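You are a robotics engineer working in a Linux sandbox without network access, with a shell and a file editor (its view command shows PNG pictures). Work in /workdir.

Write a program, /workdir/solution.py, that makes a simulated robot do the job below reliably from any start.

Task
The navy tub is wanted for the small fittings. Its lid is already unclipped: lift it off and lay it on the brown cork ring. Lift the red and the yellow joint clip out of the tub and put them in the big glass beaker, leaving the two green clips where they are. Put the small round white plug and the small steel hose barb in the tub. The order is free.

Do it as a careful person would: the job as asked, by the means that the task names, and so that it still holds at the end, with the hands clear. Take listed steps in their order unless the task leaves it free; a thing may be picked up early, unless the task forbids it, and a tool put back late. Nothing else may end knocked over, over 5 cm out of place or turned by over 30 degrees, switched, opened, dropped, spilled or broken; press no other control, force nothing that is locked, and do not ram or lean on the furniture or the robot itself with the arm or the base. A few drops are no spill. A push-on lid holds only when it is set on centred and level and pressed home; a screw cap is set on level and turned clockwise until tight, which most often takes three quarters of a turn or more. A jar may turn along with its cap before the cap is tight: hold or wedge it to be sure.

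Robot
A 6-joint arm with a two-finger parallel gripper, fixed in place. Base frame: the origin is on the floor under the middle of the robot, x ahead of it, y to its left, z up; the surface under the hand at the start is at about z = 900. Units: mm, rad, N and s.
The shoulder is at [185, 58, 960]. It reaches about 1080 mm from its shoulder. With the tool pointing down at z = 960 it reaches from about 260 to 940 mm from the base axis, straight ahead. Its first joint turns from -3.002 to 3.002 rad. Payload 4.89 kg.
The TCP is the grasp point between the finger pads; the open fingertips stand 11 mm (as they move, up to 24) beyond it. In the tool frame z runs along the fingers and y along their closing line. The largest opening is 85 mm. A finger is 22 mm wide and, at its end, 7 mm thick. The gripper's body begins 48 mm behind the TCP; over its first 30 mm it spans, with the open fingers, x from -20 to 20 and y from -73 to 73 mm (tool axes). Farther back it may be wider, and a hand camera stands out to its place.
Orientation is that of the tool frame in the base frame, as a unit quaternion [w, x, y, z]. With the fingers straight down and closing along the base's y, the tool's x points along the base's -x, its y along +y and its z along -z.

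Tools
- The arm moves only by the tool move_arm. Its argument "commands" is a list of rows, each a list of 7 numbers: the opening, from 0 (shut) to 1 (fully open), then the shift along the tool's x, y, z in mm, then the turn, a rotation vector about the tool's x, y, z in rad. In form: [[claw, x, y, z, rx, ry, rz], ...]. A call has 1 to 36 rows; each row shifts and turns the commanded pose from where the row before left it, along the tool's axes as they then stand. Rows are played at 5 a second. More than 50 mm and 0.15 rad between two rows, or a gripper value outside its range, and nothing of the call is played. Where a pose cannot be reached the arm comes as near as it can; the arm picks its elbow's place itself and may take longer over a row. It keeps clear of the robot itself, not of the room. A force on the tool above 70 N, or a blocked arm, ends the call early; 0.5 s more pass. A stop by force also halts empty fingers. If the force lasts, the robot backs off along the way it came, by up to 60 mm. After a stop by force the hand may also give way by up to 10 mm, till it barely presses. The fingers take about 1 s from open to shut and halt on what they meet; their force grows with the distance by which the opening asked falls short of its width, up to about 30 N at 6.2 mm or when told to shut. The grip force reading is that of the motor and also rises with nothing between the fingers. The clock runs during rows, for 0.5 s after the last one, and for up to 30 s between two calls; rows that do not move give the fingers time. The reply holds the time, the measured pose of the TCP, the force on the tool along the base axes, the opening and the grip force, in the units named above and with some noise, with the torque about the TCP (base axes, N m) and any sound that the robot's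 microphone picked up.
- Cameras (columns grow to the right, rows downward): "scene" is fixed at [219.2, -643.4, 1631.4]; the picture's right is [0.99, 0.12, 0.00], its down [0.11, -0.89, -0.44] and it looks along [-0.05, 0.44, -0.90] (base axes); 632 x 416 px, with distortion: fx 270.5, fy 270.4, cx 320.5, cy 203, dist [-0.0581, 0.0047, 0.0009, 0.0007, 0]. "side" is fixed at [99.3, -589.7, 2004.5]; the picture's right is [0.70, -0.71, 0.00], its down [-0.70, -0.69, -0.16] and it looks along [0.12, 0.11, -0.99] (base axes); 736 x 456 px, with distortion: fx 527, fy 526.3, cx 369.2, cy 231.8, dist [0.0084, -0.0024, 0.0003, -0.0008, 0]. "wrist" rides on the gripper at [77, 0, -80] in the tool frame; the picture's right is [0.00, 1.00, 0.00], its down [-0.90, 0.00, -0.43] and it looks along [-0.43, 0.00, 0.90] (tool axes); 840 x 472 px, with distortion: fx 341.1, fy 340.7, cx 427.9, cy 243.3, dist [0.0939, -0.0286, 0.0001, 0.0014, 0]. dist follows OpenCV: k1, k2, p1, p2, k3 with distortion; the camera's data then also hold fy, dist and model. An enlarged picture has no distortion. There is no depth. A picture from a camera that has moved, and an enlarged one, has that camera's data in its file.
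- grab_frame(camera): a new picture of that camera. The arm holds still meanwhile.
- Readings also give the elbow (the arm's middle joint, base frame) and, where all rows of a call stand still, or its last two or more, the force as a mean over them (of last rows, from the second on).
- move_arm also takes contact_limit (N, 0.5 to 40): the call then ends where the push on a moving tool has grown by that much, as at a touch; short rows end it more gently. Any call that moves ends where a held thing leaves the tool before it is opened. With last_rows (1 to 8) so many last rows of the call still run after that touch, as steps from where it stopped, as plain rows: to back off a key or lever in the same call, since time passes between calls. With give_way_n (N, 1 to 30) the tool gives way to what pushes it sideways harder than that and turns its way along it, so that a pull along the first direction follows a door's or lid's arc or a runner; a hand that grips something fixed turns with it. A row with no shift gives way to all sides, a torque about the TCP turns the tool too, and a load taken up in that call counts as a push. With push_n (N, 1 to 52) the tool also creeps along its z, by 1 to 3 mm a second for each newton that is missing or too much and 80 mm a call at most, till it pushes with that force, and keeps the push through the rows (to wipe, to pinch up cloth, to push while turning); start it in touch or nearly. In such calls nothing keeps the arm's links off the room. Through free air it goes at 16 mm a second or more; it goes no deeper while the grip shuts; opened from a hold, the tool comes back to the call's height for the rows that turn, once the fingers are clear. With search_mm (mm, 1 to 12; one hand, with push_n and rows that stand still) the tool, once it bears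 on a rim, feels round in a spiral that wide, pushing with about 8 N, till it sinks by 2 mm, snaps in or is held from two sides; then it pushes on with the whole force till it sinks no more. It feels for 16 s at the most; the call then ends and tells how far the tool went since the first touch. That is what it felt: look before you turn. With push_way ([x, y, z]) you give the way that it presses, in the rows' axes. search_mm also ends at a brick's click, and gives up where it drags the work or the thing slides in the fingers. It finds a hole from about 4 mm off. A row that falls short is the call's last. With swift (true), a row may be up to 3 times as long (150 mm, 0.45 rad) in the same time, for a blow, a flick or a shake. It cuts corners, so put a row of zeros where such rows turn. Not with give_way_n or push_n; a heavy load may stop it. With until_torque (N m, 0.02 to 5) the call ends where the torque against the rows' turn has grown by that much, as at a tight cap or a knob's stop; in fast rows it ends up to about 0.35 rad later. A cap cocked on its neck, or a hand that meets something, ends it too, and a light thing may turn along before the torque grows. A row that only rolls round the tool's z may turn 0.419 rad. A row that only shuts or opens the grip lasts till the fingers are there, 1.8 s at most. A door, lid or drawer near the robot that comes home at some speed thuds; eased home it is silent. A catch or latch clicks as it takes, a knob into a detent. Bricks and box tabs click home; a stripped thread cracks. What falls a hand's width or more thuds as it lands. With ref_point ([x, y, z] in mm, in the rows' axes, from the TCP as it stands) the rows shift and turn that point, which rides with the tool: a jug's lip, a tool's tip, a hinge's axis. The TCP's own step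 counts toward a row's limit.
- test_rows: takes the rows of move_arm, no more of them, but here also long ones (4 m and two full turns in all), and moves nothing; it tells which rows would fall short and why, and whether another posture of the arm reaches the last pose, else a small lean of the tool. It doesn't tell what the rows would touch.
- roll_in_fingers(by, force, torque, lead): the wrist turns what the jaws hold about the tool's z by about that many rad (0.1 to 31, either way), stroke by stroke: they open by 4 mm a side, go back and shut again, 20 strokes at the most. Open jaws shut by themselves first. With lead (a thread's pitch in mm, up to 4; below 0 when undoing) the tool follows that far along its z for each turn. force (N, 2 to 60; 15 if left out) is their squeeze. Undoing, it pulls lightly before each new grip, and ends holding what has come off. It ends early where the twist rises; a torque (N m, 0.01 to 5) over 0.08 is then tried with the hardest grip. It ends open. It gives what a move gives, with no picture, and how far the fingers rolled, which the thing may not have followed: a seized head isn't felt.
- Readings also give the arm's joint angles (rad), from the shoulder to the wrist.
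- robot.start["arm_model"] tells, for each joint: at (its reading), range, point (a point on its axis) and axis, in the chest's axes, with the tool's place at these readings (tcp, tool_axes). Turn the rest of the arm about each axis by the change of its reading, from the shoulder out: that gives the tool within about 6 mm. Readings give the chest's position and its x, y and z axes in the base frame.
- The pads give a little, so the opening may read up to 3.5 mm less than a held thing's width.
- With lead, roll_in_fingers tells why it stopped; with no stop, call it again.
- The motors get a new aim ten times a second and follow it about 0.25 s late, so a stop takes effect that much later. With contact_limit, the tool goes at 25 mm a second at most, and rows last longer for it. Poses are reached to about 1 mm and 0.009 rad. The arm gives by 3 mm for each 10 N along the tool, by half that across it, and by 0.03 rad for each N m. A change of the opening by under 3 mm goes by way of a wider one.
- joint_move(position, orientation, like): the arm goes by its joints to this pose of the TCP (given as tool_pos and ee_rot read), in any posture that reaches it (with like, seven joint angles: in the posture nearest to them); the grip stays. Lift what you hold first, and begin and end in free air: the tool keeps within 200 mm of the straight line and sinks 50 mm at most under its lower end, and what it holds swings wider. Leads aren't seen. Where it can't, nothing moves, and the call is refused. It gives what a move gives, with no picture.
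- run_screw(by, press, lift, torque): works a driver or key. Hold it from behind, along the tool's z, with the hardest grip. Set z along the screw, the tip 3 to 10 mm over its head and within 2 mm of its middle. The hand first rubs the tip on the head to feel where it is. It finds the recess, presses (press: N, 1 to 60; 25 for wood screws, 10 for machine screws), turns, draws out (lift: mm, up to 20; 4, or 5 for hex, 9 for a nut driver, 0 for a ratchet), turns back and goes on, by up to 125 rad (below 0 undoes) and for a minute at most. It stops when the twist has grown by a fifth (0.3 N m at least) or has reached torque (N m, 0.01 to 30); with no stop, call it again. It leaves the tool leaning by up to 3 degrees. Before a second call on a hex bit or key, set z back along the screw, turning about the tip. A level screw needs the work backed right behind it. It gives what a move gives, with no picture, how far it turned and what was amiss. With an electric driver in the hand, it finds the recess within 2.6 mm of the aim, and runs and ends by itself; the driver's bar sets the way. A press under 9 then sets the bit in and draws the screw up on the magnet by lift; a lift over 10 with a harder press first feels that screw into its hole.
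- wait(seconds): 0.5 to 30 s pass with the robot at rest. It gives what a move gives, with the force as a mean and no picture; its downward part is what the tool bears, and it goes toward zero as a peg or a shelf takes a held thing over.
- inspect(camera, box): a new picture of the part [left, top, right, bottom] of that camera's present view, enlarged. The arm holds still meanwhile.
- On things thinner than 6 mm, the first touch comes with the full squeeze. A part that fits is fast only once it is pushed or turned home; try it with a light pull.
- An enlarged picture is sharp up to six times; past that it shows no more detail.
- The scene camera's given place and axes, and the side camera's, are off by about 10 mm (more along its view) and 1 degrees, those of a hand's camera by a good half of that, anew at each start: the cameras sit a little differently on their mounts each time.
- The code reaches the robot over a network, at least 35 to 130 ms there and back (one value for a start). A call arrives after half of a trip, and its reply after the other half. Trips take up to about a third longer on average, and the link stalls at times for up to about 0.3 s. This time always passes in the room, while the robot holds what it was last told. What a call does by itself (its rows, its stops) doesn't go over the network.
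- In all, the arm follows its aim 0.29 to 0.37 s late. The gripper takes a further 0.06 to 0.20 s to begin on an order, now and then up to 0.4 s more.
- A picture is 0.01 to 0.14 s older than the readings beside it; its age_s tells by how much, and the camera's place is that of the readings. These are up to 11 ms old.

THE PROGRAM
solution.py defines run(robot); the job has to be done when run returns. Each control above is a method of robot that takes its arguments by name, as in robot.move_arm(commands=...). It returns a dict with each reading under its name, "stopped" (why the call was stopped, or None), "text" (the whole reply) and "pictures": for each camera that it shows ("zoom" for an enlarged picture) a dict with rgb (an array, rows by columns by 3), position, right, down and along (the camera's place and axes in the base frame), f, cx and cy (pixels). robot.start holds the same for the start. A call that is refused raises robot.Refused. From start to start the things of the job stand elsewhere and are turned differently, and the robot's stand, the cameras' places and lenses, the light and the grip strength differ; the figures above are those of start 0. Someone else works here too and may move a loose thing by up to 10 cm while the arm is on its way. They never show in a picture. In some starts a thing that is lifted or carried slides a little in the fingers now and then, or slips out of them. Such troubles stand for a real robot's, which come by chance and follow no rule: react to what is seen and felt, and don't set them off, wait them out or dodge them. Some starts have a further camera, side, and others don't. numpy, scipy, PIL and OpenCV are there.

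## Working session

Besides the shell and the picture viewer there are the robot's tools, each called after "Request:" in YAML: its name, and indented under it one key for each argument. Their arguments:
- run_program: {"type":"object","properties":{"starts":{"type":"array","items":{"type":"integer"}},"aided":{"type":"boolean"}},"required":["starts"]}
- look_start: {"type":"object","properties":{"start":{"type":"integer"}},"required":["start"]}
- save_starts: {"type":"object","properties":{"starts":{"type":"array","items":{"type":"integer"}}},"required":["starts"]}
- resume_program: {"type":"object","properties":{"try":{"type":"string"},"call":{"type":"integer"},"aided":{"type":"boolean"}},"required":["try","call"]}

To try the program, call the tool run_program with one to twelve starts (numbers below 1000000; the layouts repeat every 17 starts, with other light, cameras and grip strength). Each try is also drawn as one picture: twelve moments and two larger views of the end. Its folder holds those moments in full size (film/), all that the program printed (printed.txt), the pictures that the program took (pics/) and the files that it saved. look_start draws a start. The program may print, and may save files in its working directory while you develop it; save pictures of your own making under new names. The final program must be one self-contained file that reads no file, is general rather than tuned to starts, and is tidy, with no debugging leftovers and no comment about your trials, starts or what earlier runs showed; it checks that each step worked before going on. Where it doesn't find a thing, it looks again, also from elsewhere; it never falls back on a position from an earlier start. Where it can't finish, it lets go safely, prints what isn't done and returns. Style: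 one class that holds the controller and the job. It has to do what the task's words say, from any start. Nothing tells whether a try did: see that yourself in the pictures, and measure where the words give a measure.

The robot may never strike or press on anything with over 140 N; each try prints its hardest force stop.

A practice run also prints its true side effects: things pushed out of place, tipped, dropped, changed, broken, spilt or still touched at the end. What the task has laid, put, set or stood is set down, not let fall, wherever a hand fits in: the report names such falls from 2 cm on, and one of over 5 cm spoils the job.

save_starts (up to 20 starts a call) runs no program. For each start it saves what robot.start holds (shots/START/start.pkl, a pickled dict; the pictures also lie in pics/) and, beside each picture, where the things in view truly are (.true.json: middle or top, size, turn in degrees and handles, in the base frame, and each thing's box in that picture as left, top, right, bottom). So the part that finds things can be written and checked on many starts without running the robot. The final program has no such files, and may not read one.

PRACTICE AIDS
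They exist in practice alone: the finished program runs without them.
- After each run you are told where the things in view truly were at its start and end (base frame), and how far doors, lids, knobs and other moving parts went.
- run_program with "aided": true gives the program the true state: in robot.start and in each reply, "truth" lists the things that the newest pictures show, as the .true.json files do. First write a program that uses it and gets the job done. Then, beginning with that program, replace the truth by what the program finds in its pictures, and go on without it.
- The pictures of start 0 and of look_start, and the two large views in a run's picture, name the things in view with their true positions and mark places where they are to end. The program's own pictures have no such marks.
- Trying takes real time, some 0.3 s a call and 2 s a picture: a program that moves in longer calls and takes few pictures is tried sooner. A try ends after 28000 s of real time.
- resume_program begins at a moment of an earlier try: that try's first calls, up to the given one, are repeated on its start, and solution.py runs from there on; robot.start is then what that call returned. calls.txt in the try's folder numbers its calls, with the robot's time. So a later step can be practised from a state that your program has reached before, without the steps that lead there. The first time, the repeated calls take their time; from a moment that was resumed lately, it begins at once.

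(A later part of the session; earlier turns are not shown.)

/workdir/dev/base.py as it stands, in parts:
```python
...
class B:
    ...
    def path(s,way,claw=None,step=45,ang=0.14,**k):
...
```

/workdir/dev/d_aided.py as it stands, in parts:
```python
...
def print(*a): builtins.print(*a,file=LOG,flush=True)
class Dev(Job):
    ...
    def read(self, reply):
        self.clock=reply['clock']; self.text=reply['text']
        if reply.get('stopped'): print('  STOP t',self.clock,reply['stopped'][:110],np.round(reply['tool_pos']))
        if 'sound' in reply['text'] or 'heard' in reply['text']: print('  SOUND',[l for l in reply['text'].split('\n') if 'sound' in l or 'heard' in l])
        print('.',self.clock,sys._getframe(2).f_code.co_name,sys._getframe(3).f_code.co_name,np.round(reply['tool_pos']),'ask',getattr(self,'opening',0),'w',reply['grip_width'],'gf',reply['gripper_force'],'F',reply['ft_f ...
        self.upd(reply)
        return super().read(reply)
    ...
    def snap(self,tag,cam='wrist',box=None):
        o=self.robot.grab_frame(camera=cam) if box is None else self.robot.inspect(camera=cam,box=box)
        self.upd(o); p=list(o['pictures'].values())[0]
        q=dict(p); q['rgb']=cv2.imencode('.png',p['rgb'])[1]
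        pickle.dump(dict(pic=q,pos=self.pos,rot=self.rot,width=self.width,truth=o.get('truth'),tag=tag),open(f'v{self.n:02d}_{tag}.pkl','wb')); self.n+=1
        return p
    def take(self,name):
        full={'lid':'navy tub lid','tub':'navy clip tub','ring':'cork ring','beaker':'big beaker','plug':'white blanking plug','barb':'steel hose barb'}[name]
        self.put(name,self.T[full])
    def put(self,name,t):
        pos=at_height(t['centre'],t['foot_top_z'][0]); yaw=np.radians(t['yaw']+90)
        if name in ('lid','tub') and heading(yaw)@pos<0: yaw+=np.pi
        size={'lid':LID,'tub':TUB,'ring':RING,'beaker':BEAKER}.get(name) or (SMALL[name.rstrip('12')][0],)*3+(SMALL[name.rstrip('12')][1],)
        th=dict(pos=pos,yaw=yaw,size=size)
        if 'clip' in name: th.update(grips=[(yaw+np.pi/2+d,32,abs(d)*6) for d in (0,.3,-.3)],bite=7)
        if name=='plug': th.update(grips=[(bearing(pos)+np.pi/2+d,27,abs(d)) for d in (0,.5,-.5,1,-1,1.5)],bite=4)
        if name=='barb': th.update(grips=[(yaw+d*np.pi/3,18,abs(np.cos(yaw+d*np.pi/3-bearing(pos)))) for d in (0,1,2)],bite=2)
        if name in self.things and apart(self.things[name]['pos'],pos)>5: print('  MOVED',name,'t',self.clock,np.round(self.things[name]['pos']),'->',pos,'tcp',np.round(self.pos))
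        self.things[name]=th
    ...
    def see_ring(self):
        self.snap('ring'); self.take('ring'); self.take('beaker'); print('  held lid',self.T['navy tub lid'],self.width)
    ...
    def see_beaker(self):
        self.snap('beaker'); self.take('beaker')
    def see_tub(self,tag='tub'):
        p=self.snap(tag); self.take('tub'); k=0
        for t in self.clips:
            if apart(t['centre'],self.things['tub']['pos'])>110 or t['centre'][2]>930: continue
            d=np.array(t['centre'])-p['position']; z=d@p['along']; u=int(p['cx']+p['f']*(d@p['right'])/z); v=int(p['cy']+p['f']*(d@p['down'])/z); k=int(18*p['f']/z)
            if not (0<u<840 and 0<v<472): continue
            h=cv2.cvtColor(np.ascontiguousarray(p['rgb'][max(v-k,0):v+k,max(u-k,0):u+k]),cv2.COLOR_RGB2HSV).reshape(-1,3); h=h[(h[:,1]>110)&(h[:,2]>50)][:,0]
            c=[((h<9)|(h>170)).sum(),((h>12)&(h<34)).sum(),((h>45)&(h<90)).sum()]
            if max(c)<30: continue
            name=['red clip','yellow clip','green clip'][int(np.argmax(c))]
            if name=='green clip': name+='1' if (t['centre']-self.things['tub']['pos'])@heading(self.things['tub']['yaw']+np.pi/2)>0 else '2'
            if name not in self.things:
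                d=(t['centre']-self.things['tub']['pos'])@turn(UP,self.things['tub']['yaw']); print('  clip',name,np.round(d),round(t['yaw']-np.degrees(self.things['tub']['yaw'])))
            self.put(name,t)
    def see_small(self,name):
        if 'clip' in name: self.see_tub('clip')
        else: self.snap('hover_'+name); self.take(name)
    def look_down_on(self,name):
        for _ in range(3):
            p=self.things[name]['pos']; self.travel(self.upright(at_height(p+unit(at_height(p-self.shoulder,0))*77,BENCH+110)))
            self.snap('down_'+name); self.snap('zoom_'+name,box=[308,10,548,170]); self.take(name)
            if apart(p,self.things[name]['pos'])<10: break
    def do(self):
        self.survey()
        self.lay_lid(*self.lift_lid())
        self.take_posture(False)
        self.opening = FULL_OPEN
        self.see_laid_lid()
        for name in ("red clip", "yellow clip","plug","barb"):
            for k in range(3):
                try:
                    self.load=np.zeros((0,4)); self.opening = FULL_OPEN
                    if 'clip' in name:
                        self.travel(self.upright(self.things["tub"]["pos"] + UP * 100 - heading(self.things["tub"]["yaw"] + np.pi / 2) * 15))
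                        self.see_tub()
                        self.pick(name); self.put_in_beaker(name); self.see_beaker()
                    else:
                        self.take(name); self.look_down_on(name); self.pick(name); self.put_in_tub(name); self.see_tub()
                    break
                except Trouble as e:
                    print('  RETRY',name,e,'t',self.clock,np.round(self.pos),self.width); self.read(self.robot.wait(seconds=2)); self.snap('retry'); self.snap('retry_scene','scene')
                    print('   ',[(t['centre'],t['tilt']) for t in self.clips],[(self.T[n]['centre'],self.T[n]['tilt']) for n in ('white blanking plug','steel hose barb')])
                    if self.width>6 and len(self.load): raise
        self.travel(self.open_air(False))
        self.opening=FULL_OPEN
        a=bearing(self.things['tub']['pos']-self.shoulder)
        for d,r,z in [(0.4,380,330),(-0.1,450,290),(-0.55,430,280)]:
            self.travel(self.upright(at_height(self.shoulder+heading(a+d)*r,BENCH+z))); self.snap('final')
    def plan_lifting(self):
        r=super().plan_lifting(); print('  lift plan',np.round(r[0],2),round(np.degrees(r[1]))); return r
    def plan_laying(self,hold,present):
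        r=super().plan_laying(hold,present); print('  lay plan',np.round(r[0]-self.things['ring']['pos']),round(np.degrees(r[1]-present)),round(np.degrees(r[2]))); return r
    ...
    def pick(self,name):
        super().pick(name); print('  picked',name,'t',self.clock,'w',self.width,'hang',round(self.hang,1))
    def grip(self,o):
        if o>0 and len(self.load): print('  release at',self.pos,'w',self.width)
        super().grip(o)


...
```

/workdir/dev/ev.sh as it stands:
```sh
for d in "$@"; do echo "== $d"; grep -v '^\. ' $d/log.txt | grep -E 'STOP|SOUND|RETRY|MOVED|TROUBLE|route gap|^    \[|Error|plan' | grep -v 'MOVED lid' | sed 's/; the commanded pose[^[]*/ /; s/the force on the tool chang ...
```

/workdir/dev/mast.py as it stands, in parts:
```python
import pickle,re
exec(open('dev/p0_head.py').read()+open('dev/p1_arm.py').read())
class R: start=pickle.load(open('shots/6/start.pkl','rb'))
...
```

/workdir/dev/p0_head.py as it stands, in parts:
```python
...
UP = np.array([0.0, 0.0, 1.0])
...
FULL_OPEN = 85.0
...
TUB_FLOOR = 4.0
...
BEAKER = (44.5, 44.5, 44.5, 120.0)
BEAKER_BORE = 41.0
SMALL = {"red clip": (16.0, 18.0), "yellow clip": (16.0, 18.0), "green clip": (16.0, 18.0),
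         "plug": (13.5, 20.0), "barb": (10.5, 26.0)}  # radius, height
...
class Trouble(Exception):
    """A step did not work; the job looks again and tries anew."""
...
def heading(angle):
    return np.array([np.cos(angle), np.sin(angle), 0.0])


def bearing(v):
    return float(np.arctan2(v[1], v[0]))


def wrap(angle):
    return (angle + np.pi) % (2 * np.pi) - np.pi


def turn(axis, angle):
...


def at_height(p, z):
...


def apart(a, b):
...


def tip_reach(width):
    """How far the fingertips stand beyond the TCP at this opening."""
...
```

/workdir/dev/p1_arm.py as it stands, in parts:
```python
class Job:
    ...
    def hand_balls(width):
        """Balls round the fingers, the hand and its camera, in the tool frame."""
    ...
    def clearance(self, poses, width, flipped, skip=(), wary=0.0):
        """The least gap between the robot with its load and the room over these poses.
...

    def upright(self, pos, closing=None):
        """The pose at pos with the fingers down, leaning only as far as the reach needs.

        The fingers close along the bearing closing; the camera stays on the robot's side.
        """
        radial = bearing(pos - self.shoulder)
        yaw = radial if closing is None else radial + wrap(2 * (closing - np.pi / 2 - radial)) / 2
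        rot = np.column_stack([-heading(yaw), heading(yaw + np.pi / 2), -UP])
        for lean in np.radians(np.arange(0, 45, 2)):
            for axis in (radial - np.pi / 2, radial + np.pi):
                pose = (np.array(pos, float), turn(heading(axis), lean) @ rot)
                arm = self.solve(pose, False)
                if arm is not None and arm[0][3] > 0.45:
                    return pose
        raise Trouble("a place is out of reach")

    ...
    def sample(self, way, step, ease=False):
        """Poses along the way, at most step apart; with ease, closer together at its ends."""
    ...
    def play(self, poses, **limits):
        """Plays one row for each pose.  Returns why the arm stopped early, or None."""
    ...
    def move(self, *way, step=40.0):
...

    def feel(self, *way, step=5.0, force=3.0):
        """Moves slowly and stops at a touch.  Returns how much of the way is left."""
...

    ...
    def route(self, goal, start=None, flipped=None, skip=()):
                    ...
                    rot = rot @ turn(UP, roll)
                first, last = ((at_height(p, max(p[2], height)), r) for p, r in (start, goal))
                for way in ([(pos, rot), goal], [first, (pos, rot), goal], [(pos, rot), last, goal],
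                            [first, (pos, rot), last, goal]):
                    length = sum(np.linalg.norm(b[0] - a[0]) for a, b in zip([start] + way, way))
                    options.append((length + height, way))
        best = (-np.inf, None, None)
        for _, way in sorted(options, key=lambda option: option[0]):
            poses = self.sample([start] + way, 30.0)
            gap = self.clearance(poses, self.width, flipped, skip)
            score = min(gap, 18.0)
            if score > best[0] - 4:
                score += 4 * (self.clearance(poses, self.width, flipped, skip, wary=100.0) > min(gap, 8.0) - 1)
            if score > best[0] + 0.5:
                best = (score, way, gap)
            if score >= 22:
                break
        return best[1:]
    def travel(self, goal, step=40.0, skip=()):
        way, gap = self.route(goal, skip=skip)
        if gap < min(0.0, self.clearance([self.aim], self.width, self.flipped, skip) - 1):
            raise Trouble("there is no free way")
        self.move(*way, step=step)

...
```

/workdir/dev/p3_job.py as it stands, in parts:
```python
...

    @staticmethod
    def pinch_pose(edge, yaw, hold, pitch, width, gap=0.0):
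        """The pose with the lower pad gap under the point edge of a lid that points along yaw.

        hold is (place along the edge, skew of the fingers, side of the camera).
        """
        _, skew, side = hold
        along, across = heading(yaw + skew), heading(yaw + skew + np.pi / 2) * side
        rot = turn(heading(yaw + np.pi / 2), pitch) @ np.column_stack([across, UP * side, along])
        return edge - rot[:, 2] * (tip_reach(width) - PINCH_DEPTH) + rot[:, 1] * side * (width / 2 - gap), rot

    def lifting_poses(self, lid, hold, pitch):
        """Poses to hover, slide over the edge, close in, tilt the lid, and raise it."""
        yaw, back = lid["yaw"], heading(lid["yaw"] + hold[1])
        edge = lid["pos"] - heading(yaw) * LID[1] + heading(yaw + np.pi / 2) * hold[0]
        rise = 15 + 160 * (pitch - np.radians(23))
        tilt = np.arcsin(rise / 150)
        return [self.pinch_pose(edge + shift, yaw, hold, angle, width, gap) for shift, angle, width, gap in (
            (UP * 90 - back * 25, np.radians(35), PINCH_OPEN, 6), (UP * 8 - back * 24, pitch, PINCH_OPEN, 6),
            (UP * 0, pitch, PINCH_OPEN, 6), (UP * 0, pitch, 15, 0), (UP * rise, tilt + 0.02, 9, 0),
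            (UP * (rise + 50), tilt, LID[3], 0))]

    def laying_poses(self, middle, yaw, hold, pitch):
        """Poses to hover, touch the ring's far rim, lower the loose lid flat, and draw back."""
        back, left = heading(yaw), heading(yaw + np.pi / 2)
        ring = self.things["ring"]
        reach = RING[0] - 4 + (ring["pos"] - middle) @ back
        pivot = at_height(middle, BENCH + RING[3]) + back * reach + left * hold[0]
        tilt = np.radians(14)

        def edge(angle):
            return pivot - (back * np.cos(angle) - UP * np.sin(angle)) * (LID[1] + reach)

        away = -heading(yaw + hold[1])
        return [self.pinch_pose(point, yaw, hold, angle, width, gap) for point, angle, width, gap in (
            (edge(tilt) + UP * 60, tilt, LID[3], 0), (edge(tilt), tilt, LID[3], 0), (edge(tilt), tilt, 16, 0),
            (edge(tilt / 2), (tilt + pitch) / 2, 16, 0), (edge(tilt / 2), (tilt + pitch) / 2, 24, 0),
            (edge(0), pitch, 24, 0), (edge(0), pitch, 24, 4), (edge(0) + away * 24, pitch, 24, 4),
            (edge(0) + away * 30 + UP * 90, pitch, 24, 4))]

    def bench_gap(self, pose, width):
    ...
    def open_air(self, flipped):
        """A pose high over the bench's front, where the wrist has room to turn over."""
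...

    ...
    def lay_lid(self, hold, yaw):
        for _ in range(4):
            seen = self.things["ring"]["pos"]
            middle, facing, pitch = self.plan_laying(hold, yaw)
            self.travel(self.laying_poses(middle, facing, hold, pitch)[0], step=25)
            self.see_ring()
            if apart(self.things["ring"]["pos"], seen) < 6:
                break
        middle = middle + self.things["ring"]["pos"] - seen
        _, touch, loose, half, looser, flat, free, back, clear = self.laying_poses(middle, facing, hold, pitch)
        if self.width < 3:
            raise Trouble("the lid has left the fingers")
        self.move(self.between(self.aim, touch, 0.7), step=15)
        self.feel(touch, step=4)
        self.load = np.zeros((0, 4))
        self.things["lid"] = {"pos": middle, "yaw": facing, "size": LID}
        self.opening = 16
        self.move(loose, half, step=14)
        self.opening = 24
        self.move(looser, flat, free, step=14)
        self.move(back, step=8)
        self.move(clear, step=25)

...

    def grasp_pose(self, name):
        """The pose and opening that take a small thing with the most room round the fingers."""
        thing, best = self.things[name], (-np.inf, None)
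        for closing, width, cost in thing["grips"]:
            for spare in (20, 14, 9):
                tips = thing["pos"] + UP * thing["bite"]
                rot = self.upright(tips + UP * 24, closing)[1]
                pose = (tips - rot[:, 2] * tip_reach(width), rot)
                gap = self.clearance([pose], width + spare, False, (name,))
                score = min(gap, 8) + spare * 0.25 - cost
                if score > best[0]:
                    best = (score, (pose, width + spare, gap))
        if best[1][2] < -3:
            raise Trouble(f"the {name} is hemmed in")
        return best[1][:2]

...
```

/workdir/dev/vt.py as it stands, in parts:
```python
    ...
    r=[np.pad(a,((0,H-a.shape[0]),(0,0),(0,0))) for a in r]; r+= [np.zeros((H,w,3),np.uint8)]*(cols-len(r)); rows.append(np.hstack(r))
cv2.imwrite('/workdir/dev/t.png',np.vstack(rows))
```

```bash
cd /workdir
python3 - <<'E'
s=open('dev/p1_arm.py').read()
old=s[s.index("    def upright(self"):s.index("        rot = np.column_stack([-heading(yaw)")]
new='''    def upright(self, pos, swing=0.0):
        """The pose at pos with the fingers down, leaning only as far as the reach needs.

        With no swing about the vertical, the camera is on the robot's side.
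        """
        radial = bearing(pos - self.shoulder)
        yaw = radial + swing
'''
s=s.replace(old,new)
s=s.replace("""            poses = self.sample([start] + way, 30.0)
""","""            poses = self.sample([start] + way, 30.0)[0 if ends[0] else 3:] or [goal]
""")
s=s.replace("""        if gap < min(0.0, self.clearance([self.aim], self.width, self.flipped, skip) - 1):""",
"""        if gap < np.clip(self.clearance([self.aim], self.width, self.flipped, skip) - 1, -30, 0):""")
open('dev/p1_arm.py','w').write(s)

s=open('dev/p3_job.py').read()
old=s[s.index("    def grasp_pose(self"):s.index("    def do(self)")]
new='''    @staticmethod
    def over(pose, distance=66.0):
        """The pose from which the hand comes straight along its fingers to this one."""
        return pose[0] - pose[1][:, 2] * distance, pose[1]

    def grounded(self, point, rot, widths, floor):
        """The pose with point on the tool's axis and the fingertips just clear of the floor."""
        tips = np.array([(x, y * (w / 2 + 7), tip_reach(w)) for w in widths for x in (-11, 11) for y in (-1, 1)])
        depth = (point[2] + (tips @ rot[2]).min() - floor - 2.5) / -rot[2, 2]
        return point + rot[:, 2] * depth, rot

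    def plan_grasp(self, name):
        """The pose and opening that take a small thing with the most room round the fingers."""
        thing, best = self.things[name], (-np.inf, None)
        middle, width = thing["pos"] + UP * thing["size"][3] / 2, 2 * thing["size"][0]
        for swing in np.radians(sorted(range(-120, 121, 15), key=abs)):
            for tilt in (0.0, 0.3, -0.3, 0.6, -0.6):
                rot = self.upright(middle + UP * 15, swing)[1] @ turn([0, 1, 0], tilt)
                cost = abs(swing) + abs(tilt) * 12 + abs(rot[2, 1]) * 15
                if "mouth" in thing:
                    cost += 5 * (rot[:, 1] @ heading(thing["mouth"])) ** 4
                for spare in (22, 16, 10):
                    if 8 + spare * 0.25 - cost > best[0]:
                        pose = self.grounded(middle, rot, (width, width + spare), thing["pos"][2])
                        gap = self.clearance([self.over(pose, d) for d in (0, 15, 40, 66)], width + spare, False, (name,))
                        if min(gap, 8) + spare * 0.25 - cost > best[0]:
                            best = (min(gap, 8) + spare * 0.25 - cost, (pose, width + spare, gap))
        if best[1][2] < -3:
            raise Trouble(f"the {name} is hemmed in")
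        return best[1][:2]

    def pick(self, name):
        for _ in range(5):
            seen = self.things[name]["pos"]
            pose, self.opening = self.plan_grasp(name)
            self.travel(self.over(pose))
            self.see_small(name)
            if np.linalg.norm(self.things[name]["pos"] - seen) < 4:
                break
        else:
            raise Trouble(f"the {name} does not stay in one place")
        pose = (pose[0] + self.things[name]["pos"] - seen, pose[1])
        self.move(self.over(pose, 50), step=15)
        if self.feel(pose) > 5:
            self.move(self.over(pose), step=15)
            raise Trouble(f"the fingers met something on their way down to the {name}")
        self.grip(0)
        thing = self.things.pop(name)
        self.load = np.array([[0, 0, (thing["pos"] + UP * 12 - self.pos) @ self.rot[:, 2], 14.0]])
        self.move(self.over(pose), step=15)
        if self.width < 6:
            raise Trouble(f"the {name} is not in the fingers")

    def put_in_beaker(self, name):
        for _ in range(4):
            seen = self.things["beaker"]["pos"]
            self.travel(self.upright(seen + UP * (BEAKER[3] + 65)), step=30)
            self.see_beaker()
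            if apart(self.things["beaker"]["pos"], seen) < 8:
                break
        if self.width < 6:
            raise Trouble(f"the {name} has left the fingers")
        rim = self.things["beaker"]["pos"] + UP * BEAKER[3]
        release = self.width + 6
        balls = self.hand_balls(release)
        wide = balls[np.hypot(balls[:, 0], balls[:, 1]) + balls[:, 3] > BEAKER_BORE - 2]
        above, mouth, low = (self.upright(rim + UP * z) for z in (65, 48, (wide[:, 2] + wide[:, 3]).max() + 2))
        self.move(above, mouth, step=15)
        if self.feel(low) > 12:
            self.move(above, step=15)
            raise Trouble("the hand met the beaker's rim")
        self.see_beaker()
        self.grip(release)
        self.load = np.zeros((0, 4))
        self.play([self.aim] * 2)
        self.move(above, step=12)

    def free_spot(self):
        """The pose that stands the held thing on the tub's floor with the most room."""
        tub, best = self.things["tub"], (-np.inf, None)
        floor = tub["pos"][2] + TUB_FLOOR
        for x in range(-40, 41, 10):
            for y in range(-60, 41, 10):
                spot = at_height(tub["pos"] + heading(tub["yaw"]) * x + heading(tub["yaw"] + np.pi / 2) * y, floor + 12)
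                for swing in np.radians([0, 40, -40]):
                    cost = np.hypot(x, y) * 0.04 + x * 0.02 + abs(swing) * 2
                    if 15 - cost > best[0]:
                        pose = self.grounded(spot, self.upright(spot + UP * 12, swing)[1], (self.width,), floor)
                        gap = self.clearance([self.over(pose, d) for d in (0, 25, 66)], self.width + 12, False)
                        if min(gap, 15) - cost > best[0]:
                            best = (min(gap, 15) - cost, (pose, spot))
        return best[1]

    def put_in_tub(self, name):
        for _ in range(4):
            seen = self.things["tub"]["pos"]
            pose, spot = self.free_spot()
            self.travel(self.over(pose), step=30)
            self.see_tub()
            if apart(self.things["tub"]["pos"], seen) < 8:
                break
        if self.width < 6:
            raise Trouble(f"the {name} has left the fingers")
        self.move(self.over(pose, 45), step=15)
        self.feel(self.over(pose, 12), self.over(pose, -4), step=3)
        radius, height = SMALL[name]
        self.things[name] = {"pos": spot - UP * 12, "yaw": 0.0, "size": (radius, radius, radius, height)}
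        self.grip(self.width + 12)
        self.load = np.zeros((0, 4))
        self.move(self.over(pose), step=12)

'''
s=s.replace(old,new)
s=s.replace("""        self.feel(touch, step=4)
""","""        self.feel(touch, step=4)
        self.see_ring()
""")
open('dev/p3_job.py','w').write(s)

s=open('dev/d_aided.py').read()
a=s.index("        if 'clip' in name: th.update(grips"); b=s.index("        if name in self.things and apart")
s=s[:a]+"        if 'clip' in name and t['tilt']<20: th.update(mouth=yaw)\n"+s[b:]
s=s.replace("else: self.snap('hover_'+name); self.take(name)","""else:
            p=self.snap('hover_'+name); self.snap('zoom_'+name,box=[308,163,548,323]); self.take(name)""")
s=s.replace("self.take(name); self.look_down_on(name); self.pick(name)","self.take(name); self.pick(name)")
s=s.replace("""        if 'clip' in name: self.see_tub('clip')""","""        if 'clip' in name and apart(self.things[name]['pos'],self.things['tub']['pos'])>120: self.snap('lost'); self.snap('lostzoom',box=[308,163,548,323])
        elif 'clip' in name: self.see_tub('clip')""")
s=s.replace("""                        self.see_tub()
                        self.pick(name)""","""                        self.see_tub()
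                        if name not in self.things:
                            self.tour('search'); self.put(name,[t for t in self.clips if apart(t['centre'],self.things['tub']['pos'])>120 and apart(t['centre'],self.things['beaker']['pos'])>50][0])
                        self.pick(name)""")
s=s.replace("""        self.travel(self.open_air(False))
        self.opening=FULL_OPEN
        a=""","""        self.tour('final')
    def tour(self,tag):
        self.opening=FULL_OPEN
        a=""").replace("self.snap('final')","self.snap(tag)")
s=s.replace("""    def plan_laying(""","""    def plan_grasp(self,name):
        r=super().plan_grasp(name); print('  grasp plan',name,'swing',round(np.degrees(wrap(bearing(-r[0][1][:,0])-bearing(r[0][0]-self.shoulder)))),'lean',round(np.degrees(np.arccos(-r[0][1][2,2]))),r[1],round(self.clearance([r[0]],r[1],False,(name,)),1)); return r
    def plan_laying(""",1)
s=s.replace(",'hang',round(self.hang,1)","")
open('dev/d_aided.py','w').write(s)
E
cat dev/p0_head.py dev/p1_arm.py dev/p3_job.py dev/d_aided.py > solution.py; python3 -c "import ast;ast.parse(open('solution.py').read())"
```

```text
(no output)
```

Request:
run_program:
  starts: [9,10,11,12,13,14,15,16]
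  aided: true

```text
start 9: the program ran to its end; ended at 3 s after 4 calls; force stops 0; side effects: none; picture: runs/016_start9/film.png
truly, at the start (base frame, mm): navy tub lid middle [632.0, -653.0, 943.0], turned -135.0 degrees; cork ring middle [416.0, -335.0, 915.0], turned 177.0 degrees; big beaker middle [140.0, -729.0, 960.0], turned 124.0 degrees; white blanking plug middle [155.0, -455.0, 910.0], turned 117.0 degrees; navy clip tub middle [649.0, -667.0, 920.0], turned -132.0 degrees; steel hose barb middle [209.0, -346.0, 913.0], turned -30.0 degrees
truly, at the end (base frame, mm): navy tub lid middle [632.0, -653.0, 943.0], turned -135.0 degrees; cork ring middle [416.0, -335.0, 915.0], turned 177.0 degrees; big beaker middle [140.0, -729.0, 960.0], turned 124.0 degrees; white blanking plug middle [155.0, -455.0, 910.0], turned 117.0 degrees; navy clip tub middle [649.0, -667.0, 920.0], turned -132.0 degrees; steel hose barb middle [209.0, -346.0, 913.0], turned -30.0 degrees
TROUBLE there is no free way

start 10: the program ran to its end; ended at 175 s after 96 calls; force stops 0; side effects: none; picture: runs/016_start10/film.png
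truly, at the start (base frame, mm): navy tub lid middle [859.0, 35.0, 943.0], turned -90.0 degrees; cork ring middle [668.0, -33.0, 915.0], turned -115.0 degrees; big beaker middle [378.0, -226.0, 960.0], turned 125.0 degrees; white blanking plug middle [359.0, -19.0, 910.0], turned -19.0 degrees; navy clip tub middle [880.0, 37.0, 920.0], turned -87.0 degrees; steel hose barb middle [447.0, 19.0, 913.0], turned -162.0 degrees
truly, at the end (base frame, mm): navy tub lid middle [672.0, -33.0, 933.0], turned -90.0 degrees; cork ring middle [668.0, -33.0, 915.0], turned -115.0 degrees; joint clip middle [381.0, -206.0, 913.0], turned -124.0 degrees; big beaker middle [378.0, -226.0, 960.0], turned 125.0 degrees; joint clip middle [389.0, -230.0, 913.0], turned 178.0 degrees; white blanking plug middle [879.0, 36.0, 914.0], turned -12.0 degrees; navy clip tub middle [880.0, 37.0, 920.0], turned -87.0 degrees; steel hose barb middle [838.0, 56.0, 917.0], turned -163.0 degrees; black joint clamp middle [780.0, -390.0, 1133.0], turned to 0.0 degrees (shut 0.0, open 100.0); joint clamp lock screw middle [772.0, -413.0, 1134.0], turned to 0.0 degrees (shut 0.0, open 180.0); hose flange clamp wing nut middle [745.0, -334.0, 1460.0], turned to -0.0 degrees (shut 0.0, open 180.0); receiving flask middle [817.0, -393.0, 1059.0], turned -90.0 degrees; blue shop towel middle [763.0, -328.0, 900.0], its own corners [[640.0, -240.0, 901.0], [646.0, -425.0, 900.0], [886.0, -416.0, 900.0], [880.0, -232.0, 900.0]], 100% lying open
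truly, parts that move: black joint clamp turns from 0 (shut) to 100 (open) degrees: 0 at the start, 0 to 0 on the way, 0 at the end; joint clamp lock screw turns from 0 (shut) to 180 (open) degrees: 0 at the start, 0 to 0 on the way, 0 at the end; hose flange clamp wing nut turns from 0 (shut) to 180 (open) degrees: -0 at the start, -0 to -0 on the way, -0 at the end; yellow vent valve turns from 0 (shut) to 90 (open) degrees: 0 at the start, 0 to 0 on the way, 0 at the end; red vacuum valve turns from 0 (shut) to 90 (open) degrees: 0 at the start, 0 to 0 on the way, 0 at the end

start 11: the program ran to its end; ended at 172 s after 96 calls; force stops 0; side effects: none; picture: runs/016_start11/film.png
truly, at the start (base frame, mm): navy tub lid middle [859.0, -65.0, 943.0], turned -90.0 degrees; cork ring middle [691.0, -214.0, 915.0], turned 115.0 degrees; big beaker middle [541.0, -398.0, 960.0], turned -17.0 degrees; white blanking plug middle [483.0, -270.0, 910.0], turned 117.0 degrees; navy clip tub middle [880.0, -63.0, 920.0], turned -87.0 degrees; steel hose barb middle [339.0, 36.0, 913.0], turned 164.0 degrees; yellow vent valve middle [755.0, 203.0, 1259.0], turned to 0.0 degrees (shut 0.0, open 90.0)
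truly, at the end (base frame, mm): navy tub lid middle [693.0, -216.0, 933.0], turned -90.0 degrees; cork ring middle [691.0, -214.0, 915.0], turned 115.0 degrees; joint clip middle [521.0, -389.0, 918.0], turned 73.0 degrees; big beaker middle [541.0, -399.0, 960.0], turned -17.0 degrees; joint clip middle [534.0, -416.0, 916.0], turned -98.0 degrees; white blanking plug middle [879.0, -63.0, 914.0], turned 146.0 degrees; navy clip tub middle [880.0, -63.0, 920.0], turned -87.0 degrees; steel hose barb middle [924.0, -80.0, 917.0], turned 152.0 degrees; black joint clamp middle [780.0, -490.0, 1133.0], turned to 0.0 degrees (shut 0.0, open 100.0); joint clamp lock screw middle [772.0, -513.0, 1134.0], turned to 0.0 degrees (shut 0.0, open 180.0)
truly, parts that move: yellow vent valve turns from 0 (shut) to 90 (open) degrees: 0 at the start, 0 to 0 on the way, 0 at the end; red vacuum valve turns from 0 (shut) to 90 (open) degrees: 0 at the start, 0 to 0 on the way, 0 at the end; black joint clamp turns from 0 (shut) to 100 (open) degrees: 0 at the start, 0 to 0 on the way, 0 at the end; joint clamp lock screw turns from 0 (shut) to 180 (open) degrees: 0 at the start, 0 to 0 on the way, 0 at the end

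start 12: the program ran to its end; ended at 178 s after 96 calls; force stops 0; side effects: none; picture: runs/016_start12/film.png
truly, at the start (base frame, mm): navy tub lid middle [859.0, -15.0, 943.0], turned -90.0 degrees; cork ring middle [581.0, -81.0, 915.0], turned -88.0 degrees; big beaker middle [401.0, -153.0, 960.0], turned -50.0 degrees; white blanking plug middle [404.0, 19.0, 910.0], turned -123.0 degrees; navy clip tub middle [880.0, -13.0, 920.0], turned -87.0 degrees; steel hose barb middle [358.0, 87.0, 913.0], turned -178.0 degrees; yellow vent valve middle [755.0, 253.0, 1259.0], turned to 0.0 degrees (shut 0.0, open 90.0)
truly, at the end (base frame, mm): navy tub lid middle [584.0, -82.0, 933.0], turned -129.0 degrees; cork ring middle [581.0, -81.0, 915.0], turned -88.0 degrees; joint clip middle [396.0, -149.0, 916.0], turned 102.0 degrees; big beaker middle [401.0, -153.0, 960.0], turned -50.0 degrees; joint clip middle [404.0, -139.0, 914.0], turned -92.0 degrees; white blanking plug middle [880.0, -12.0, 914.0], turned -127.0 degrees; navy clip tub middle [880.0, -13.0, 920.0], turned -87.0 degrees; steel hose barb middle [924.0, -52.0, 917.0], turned 177.0 degrees; black joint clamp middle [780.0, -440.0, 1133.0], turned to 0.0 degrees (shut 0.0, open 100.0)
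truly, parts that move: yellow vent valve turns from 0 (shut) to 90 (open) degrees: 0 at the start, 0 to 0 on the way, 0 at the end; red vacuum valve turns from 0 (shut) to 90 (open) degrees: 0 at the start, 0 to 0 on the way, 0 at the end; black joint clamp turns from 0 (shut) to 100 (open) degrees: 0 at the start, 0 to 0 on the way, 0 at the end; hose flange clamp wing nut turns from 0 (shut) to 180 (open) degrees: -0 at the start, -0 to -0 on the way, -0 at the end; joint clamp lock screw turns from 0 (shut) to 180 (open) degrees: 0 at the start, 0 to 0 on the way, 0 at the end

start 13: the program ran to its end; ended at 177 s after 96 calls; force stops 0; side effects: none; picture: runs/016_start13/film.png
truly, at the start (base frame, mm): navy tub lid middle [561.0, -582.0, 943.0], turned -135.0 degrees; cork ring middle [383.0, -450.0, 915.0], turned -132.0 degrees; big beaker middle [92.0, -554.0, 960.0], turned -36.0 degrees; white blanking plug middle [336.0, -258.0, 910.0], turned -137.0 degrees; navy clip tub middle [578.0, -596.0, 920.0], turned -132.0 degrees; steel hose barb middle [436.0, -310.0, 913.0], turned -51.0 degrees; yellow vent valve middle [677.0, -320.0, 1259.0], turned to 0.0 degrees (shut 0.0, open 90.0); marker pen middle [545.0, -290.0, 909.0], turned -110.0 degrees; red vacuum valve middle [747.0, -322.0, 1268.0], turned to 0.0 degrees (shut 0.0, open 90.0)
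truly, at the end (base frame, mm): navy tub lid middle [385.0, -453.0, 933.0], turned -115.0 degrees; cork ring middle [383.0, -450.0, 915.0], turned -132.0 degrees; joint clip middle [74.0, -554.0, 916.0], turned 174.0 degrees; big beaker middle [92.0, -555.0, 960.0], turned -36.0 degrees; joint clip middle [105.0, -567.0, 916.0], turned -101.0 degrees; white blanking plug middle [578.0, -596.0, 914.0], turned -143.0 degrees; navy clip tub middle [578.0, -596.0, 920.0], turned -132.0 degrees; steel hose barb middle [569.0, -546.0, 917.0], turned -47.0 degrees; black joint clamp middle [205.0, -828.0, 1133.0], turned to 0.0 degrees (shut 0.0, open 100.0); joint clamp lock screw middle [184.0, -838.0, 1134.0], turned to 0.0 degrees (shut 0.0, open 180.0); hose flange clamp wing nut middle [220.0, -763.0, 1460.0], turned to -0.0 degrees (shut 0.0, open 180.0)
truly, parts that move: yellow vent valve turns from 0 (shut) to 90 (open) degrees: 0 at the start, 0 to 0 on the way, 0 at the end; red vacuum valve turns from 0 (shut) to 90 (open) degrees: 0 at the start, 0 to 0 on the way, 0 at the end; black joint clamp turns from 0 (shut) to 100 (open) degrees: 0 at the start, 0 to 0 on the way, 0 at the end; joint clamp lock screw turns from 0 (shut) to 180 (open) degrees: 0 at the start, 0 to 0 on the way, 0 at the end; hose flange clamp wing nut turns from 0 (shut) to 180 (open) degrees: -0 at the start, -0 to -0 on the way, -0 at the end

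start 14: the program ran to its end; ended at 181 s after 96 calls; force stops 0; side effects: none; picture: runs/016_start14/film.png
truly, at the start (base frame, mm): navy tub lid middle [859.0, -15.0, 943.0], turned -90.0 degrees; cork ring middle [713.0, -183.0, 915.0], turned 178.0 degrees; big beaker middle [401.0, -263.0, 960.0], turned -14.0 degrees; white blanking plug middle [528.0, -313.0, 910.0], turned 7.0 degrees; navy clip tub middle [880.0, -13.0, 920.0], turned -87.0 degrees; steel hose barb middle [560.0, 112.0, 913.0], turned -54.0 degrees
truly, at the end (base frame, mm): navy tub lid middle [716.0, -185.0, 933.0], turned -140.0 degrees; cork ring middle [713.0, -183.0, 915.0], turned 178.0 degrees; joint clip middle [392.0, -244.0, 913.0], turned 116.0 degrees; big beaker middle [401.0, -263.0, 960.0], turned -14.0 degrees; joint clip middle [404.0, -275.0, 916.0], turned 125.0 degrees; white blanking plug middle [878.0, -12.0, 914.0], turned 69.0 degrees; navy clip tub middle [880.0, -13.0, 920.0], turned -87.0 degrees; steel hose barb middle [924.0, -51.0, 917.0], turned -64.0 degrees; black joint clamp middle [780.0, -440.0, 1133.0], turned to 0.0 degrees (shut 0.0, open 100.0); joint clamp lock screw middle [772.0, -463.0, 1134.0], turned to 0.0 degrees (shut 0.0, open 180.0)
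truly, parts that move: black joint clamp turns from 0 (shut) to 100 (open) degrees: 0 at the start, 0 to 0 on the way, 0 at the end; joint clamp lock screw turns from 0 (shut) to 180 (open) degrees: 0 at the start, 0 to 0 on the way, 0 at the end; yellow vent valve turns from 0 (shut) to 90 (open) degrees: 0 at the start, 0 to 0 on the way, 0 at the end; red vacuum valve turns from 0 (shut) to 90 (open) degrees: 0 at the start, 0 to 0 on the way, 0 at the end; hose flange clamp wing nut turns from 0 (shut) to 180 (open) degrees: -0 at the start, -0 to -0 on the way, -0 at the end

start 15: the program ran to its end; ended at 173 s after 99 calls; force stops 0; side effects: none; picture: runs/016_start15/film.png
truly, at the start (base frame, mm): navy tub lid middle [561.0, -653.0, 943.0], turned -135.0 degrees; cork ring middle [447.0, -559.0, 915.0], turned -149.0 degrees; big beaker middle [56.0, -743.0, 960.0], turned 163.0 degrees; white blanking plug middle [293.0, -474.0, 910.0], turned -96.0 degrees; navy clip tub middle [578.0, -667.0, 920.0], turned -132.0 degrees; steel hose barb middle [373.0, -295.0, 913.0], turned 139.0 degrees; yellow vent valve middle [677.0, -390.0, 1259.0], turned to 0.0 degrees (shut 0.0, open 90.0); red vacuum valve middle [747.0, -393.0, 1268.0], turned to 0.0 degrees (shut 0.0, open 90.0)
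truly, at the end (base frame, mm): navy tub lid middle [447.0, -563.0, 933.0], turned -131.0 degrees; cork ring middle [447.0, -559.0, 915.0], turned -149.0 degrees; joint clip middle [39.0, -727.0, 916.0], turned 163.0 degrees; big beaker middle [56.0, -743.0, 960.0], turned 163.0 degrees; joint clip middle [55.0, -741.0, 914.0], turned -175.0 degrees; white blanking plug middle [577.0, -665.0, 914.0], turned -82.0 degrees; navy clip tub middle [578.0, -667.0, 920.0], turned -132.0 degrees; steel hose barb middle [585.0, -729.0, 917.0], turned 123.0 degrees
truly, parts that move: yellow vent valve turns from 0 (shut) to 90 (open) degrees: 0 at the start, 0 to 0 on the way, 0 at the end; red vacuum valve turns from 0 (shut) to 90 (open) degrees: 0 at the start, 0 to 0 on the way, 0 at the end; black joint clamp turns from 0 (shut) to 100 (open) degrees: 0 at the start, 0 to 0 on the way, 0 at the end; joint clamp lock screw turns from 0 (shut) to 180 (open) degrees: 0 at the start, 0 to 0 on the way, 0 at the end; stirrer dial turns from 0 (shut) to 270 (open) degrees: 0 at the start, 0 to 0 on the way, 0 at the end; mantle heat switch turns from 0 (shut) to 24 (open) degrees: -0 at the start, -0 to -0 on the way, -0 at the end; big flange clamp turns from 0 (shut) to 60 (open) degrees: -0 at the start, -0 to -0 on the way, -0 at the end; small flange clamp wing nut turns from 0 (shut) to 180 (open) degrees: -0 at the start, -0 to -0 on the way, -0 at the end

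start 16: the program ran to its end; ended at 175 s after 96 calls; force stops 0; side effects: none; picture: runs/016_start16/film.png
truly, at the start (base frame, mm): navy tub lid middle [561.0, -582.0, 943.0], turned -135.0 degrees; cork ring middle [390.0, -449.0, 915.0], turned 61.0 degrees; big beaker middle [55.0, -659.0, 960.0], turned -26.0 degrees; white blanking plug middle [371.0, -322.0, 910.0], turned 158.0 degrees; navy clip tub middle [578.0, -596.0, 920.0], turned -132.0 degrees; steel hose barb middle [335.0, -191.0, 913.0], turned -92.0 degrees; yellow vent valve middle [677.0, -320.0, 1259.0], turned to 0.0 degrees (shut 0.0, open 90.0); red vacuum valve middle [747.0, -322.0, 1268.0], turned to 0.0 degrees (shut 0.0, open 90.0); marker pen middle [545.0, -290.0, 909.0], turned -110.0 degrees; used paper wipe middle [723.0, -214.0, 911.0], its own corners [[777.0, -199.0, 900.0], [778.0, -221.0, 914.0], [672.0, -224.0, 927.0], [668.0, -204.0, 900.0]], 34% lying open
truly, at the end (base frame, mm): navy tub lid middle [397.0, -457.0, 933.0], turned -175.0 degrees; cork ring middle [390.0, -449.0, 915.0], turned 61.0 degrees; joint clip middle [45.0, -656.0, 916.0], turned 167.0 degrees; big beaker middle [55.0, -659.0, 960.0], turned -26.0 degrees; joint clip middle [75.0, -656.0, 918.0], turned -107.0 degrees; white blanking plug middle [578.0, -596.0, 914.0], turned 158.0 degrees; navy clip tub middle [578.0, -596.0, 920.0], turned -132.0 degrees; steel hose barb middle [569.0, -546.0, 917.0], turned -108.0 degrees; black joint clamp middle [205.0, -828.0, 1133.0], turned to 0.0 degrees (shut 0.0, open 100.0); joint clamp lock screw middle [184.0, -838.0, 1134.0], turned to 0.0 degrees (shut 0.0, open 180.0); hose flange clamp wing nut middle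 [220.0, -763.0, 1460.0], turned to -0.0 degrees (shut 0.0, open 180.0)
truly, parts that move: yellow vent valve turns from 0 (shut) to 90 (open) degrees: 0 at the start, 0 to 0 on the way, 0 at the end; red vacuum valve turns from 0 (shut) to 90 (open) degrees: 0 at the start, 0 to 0 on the way, 0 at the end; black joint clamp turns from 0 (shut) to 100 (open) degrees: 0 at the start, 0 to 0 on the way, 0 at the end; joint clamp lock screw turns from 0 (shut) to 180 (open) degrees: 0 at the start, 0 to 0 on the way, 0 at the end; hose flange clamp wing nut turns from 0 (shut) to 180 (open) degrees: -0 at the start, -0 to -0 on the way, -0 at the end; stirrer dial turns from 0 (shut) to 270 (open) degrees: 0 at the start, 0 to 0 on the way, 0 at the end; mantle heat switch turns from 0 (shut) to 24 (open) degrees: -0 at the start, -0 to -0 on the way, -0 at the end; big flange clamp turns from 0 (shut) to 60 (open) degrees: -0 at the start, -0 to -0 on the way, -0 at the end
```

```bash
cd /workdir && bash dev/ev.sh runs/016_start*
```

```text
== runs/016_start10
  lift plan [ 0.   -0.21  1.  ] 23
  lay plan [ 0.  0. 30.] 0 29
  grasp plan red clip swing 0 lean 14 54.0 6.9
  grasp plan yellow clip swing 30 lean 6 54.0 18.0
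  grasp plan plug swing 0 lean 0 49.0 59.9
  STOP t 134.7 stopped in row 17: TOUCH [877.  36. 932.]
  grasp plan barb swing 0 lean 0 43.0 108.9
  STOP t 161.0 stopped in row 17: TOUCH [838.  56. 930.]
== runs/016_start11
  lift plan [ 0. -0.  1.] 23
  lay plan [ 0.  0. 30.] 0 29
  grasp plan red clip swing 0 lean 16 54.0 7.3
  grasp plan yellow clip swing 45 lean 6 54.0 14.9
  grasp plan plug swing 0 lean 0 49.0 31.2
  STOP t 130.4 stopped in row 17: TOUCH [876. -63. 932.]
  grasp plan barb swing 0 lean 0 43.0 271.3
  STOP t 158.2 stopped in row 17: TOUCH [916. -80. 932.]
== runs/016_start12
  lift plan [ 0.   -0.21  1.  ] 23
  lay plan [ 0.  0. 30.] -40 29
  grasp plan red clip swing 0 lean 14 54.0 8.7
  grasp plan yellow clip swing 45 lean 6 54.0 13.8
  grasp plan plug swing 0 lean 0 49.0 35.6
  STOP t 136.0 stopped in row 17: TOUCH [876. -12. 932.]
  grasp plan barb swing 0 lean 0 43.0 118.9
  STOP t 163.9 stopped in row 17: TOUCH [916. -51. 933.]
== runs/016_start13
  lift plan [15.   -0.42  1.  ] 23
  lay plan [ 0.  0. 30.] 20 29
  grasp plan red clip swing 0 lean 8 54.0 9.7
  grasp plan yellow clip swing 45 lean 0 54.0 19.3
  grasp plan plug swing 0 lean 0 49.0 50.0
  STOP t 135.8 stopped in row 17: TOUCH [ 576. -595.  932.]
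  grasp plan barb swing 0 lean 0 43.0 8.8
  STOP t 162.7 stopped in row 17: TOUCH [ 569. -546.  930.]
== runs/016_start14
  lift plan [ 0. -0.  1.] 23
  lay plan [ 0.  0. 30.] -50 29
  grasp plan red clip swing 0 lean 14 54.0 8.7
  grasp plan yellow clip swing 45 lean 6 54.0 13.8
  grasp plan plug swing -30 lean 0 49.0 18.9
  STOP t 139.9 stopped in row 17: TOUCH [877. -12. 932.]
  grasp plan barb swing 0 lean 0 43.0 169.0
  STOP t 166.9 stopped in row 17: TOUCH [915. -51. 932.]
== runs/016_start15
  lift plan [72. -0.  1.] 23
  lay plan [ 0.  0. 30.] 5 29
  grasp plan red clip swing 0 lean 20 48.0 8.1
  grasp plan yellow clip swing 46 lean 12 54.0 10.9
  grasp plan plug swing 0 lean 0 49.0 66.2
  STOP t 130.8 stopped in row 17: TOUCH [ 575. -662.  933.]
  grasp plan barb swing 0 lean 0 43.0 126.7
  MOVED barb t 138.1 [ 373. -295.  900.] -> [ 342. -202.  900.] tcp [ 371. -295.  992.]
  grasp plan barb swing 0 lean 0 43.0 215.7
  STOP t 159.9 stopped in row 17: TOUCH [ 576. -717.  933.]
== runs/016_start16
  lift plan [15.   -0.42  1.  ] 23
  lay plan [ 6. -5. 30.] -40 29
  grasp plan red clip swing 0 lean 8 54.0 9.7
  grasp plan yellow clip swing 45 lean 0 54.0 19.3
  grasp plan plug swing 0 lean 0 49.0 22.7
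  STOP t 134.4 stopped in row 17: TOUCH [ 578. -595.  928.]
  grasp plan barb swing 0 lean 0 43.0 145.4
  STOP t 161.9 stopped in row 17: TOUCH [ 569. -546.  929.]
== runs/016_start9
  route gap -1000.0 to [ 133. -424. 1180.]
TROUBLE there is no free way t 0.0 [  73.9 -468.6 1211.2] 85.1
```

```bash
cd /workdir
cat > dev/data.py <<'E'
import pickle,glob,cv2,numpy as np,os
RUNS={0:'014_start0',3:'014_start3',7:'014_start7',**{i:f'015_start{i}' for i in (1,2,4,5,6,8,9)},**{i:f'016_start{i}' for i in range(10,17)}}
RUNS=dict(sorted(RUNS.items()))
def load(run,tag='*'):
    out=[]
    for f in sorted(glob.glob(f'/workdir/runs/{RUNS.get(run,run)}/v*_{tag}.pkl')):
        d=pickle.load(open(f,'rb')); d['pic']['rgb']=cv2.imdecode(d['pic']['rgb'],1); d['file']=f; out.append(d)
    return out
def truth(d,name):
    return [t for t in d['truth'] if name in t['name']]
def sheet(ims,cols,w,out='/workdir/dev/t.png',labels=None):
    ims=[cv2.resize(i if i.ndim==3 else np.dstack([i]*3),(w,int(round(w*i.shape[0]/i.shape[1]))),interpolation=cv2.INTER_AREA if i.shape[1]>w else cv2.INTER_CUBIC) for i in [np.clip(i,0,255).astype(np.uint8) for i in ims]]
    h=max(i.shape[0] for i in ims); S=np.zeros((h*((len(ims)+cols-1)//cols),w*cols,3),np.uint8)
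    for k,i in enumerate(ims):
        if labels: cv2.putText(i,str(labels[k]),(3,12),0,0.45,(0,255,0),1)
        S[k//cols*h:k//cols*h+i.shape[0],k%cols*w:k%cols*w+w]=i
    cv2.imwrite(out,S[...,::-1])
E
python3 - <<'E'
import sys; sys.path.insert(0,'/workdir/dev')
from data import *
ims=[]
for i in (0,7,10,13):
    v=load(i,'survey'); m=np.max([d['pic']['rgb'] for d in v],0)
    ims.append((m[280:,40:800]/255.)**0.6*255)
sheet(ims,1,1520)
E
```

```text
(no output)
```

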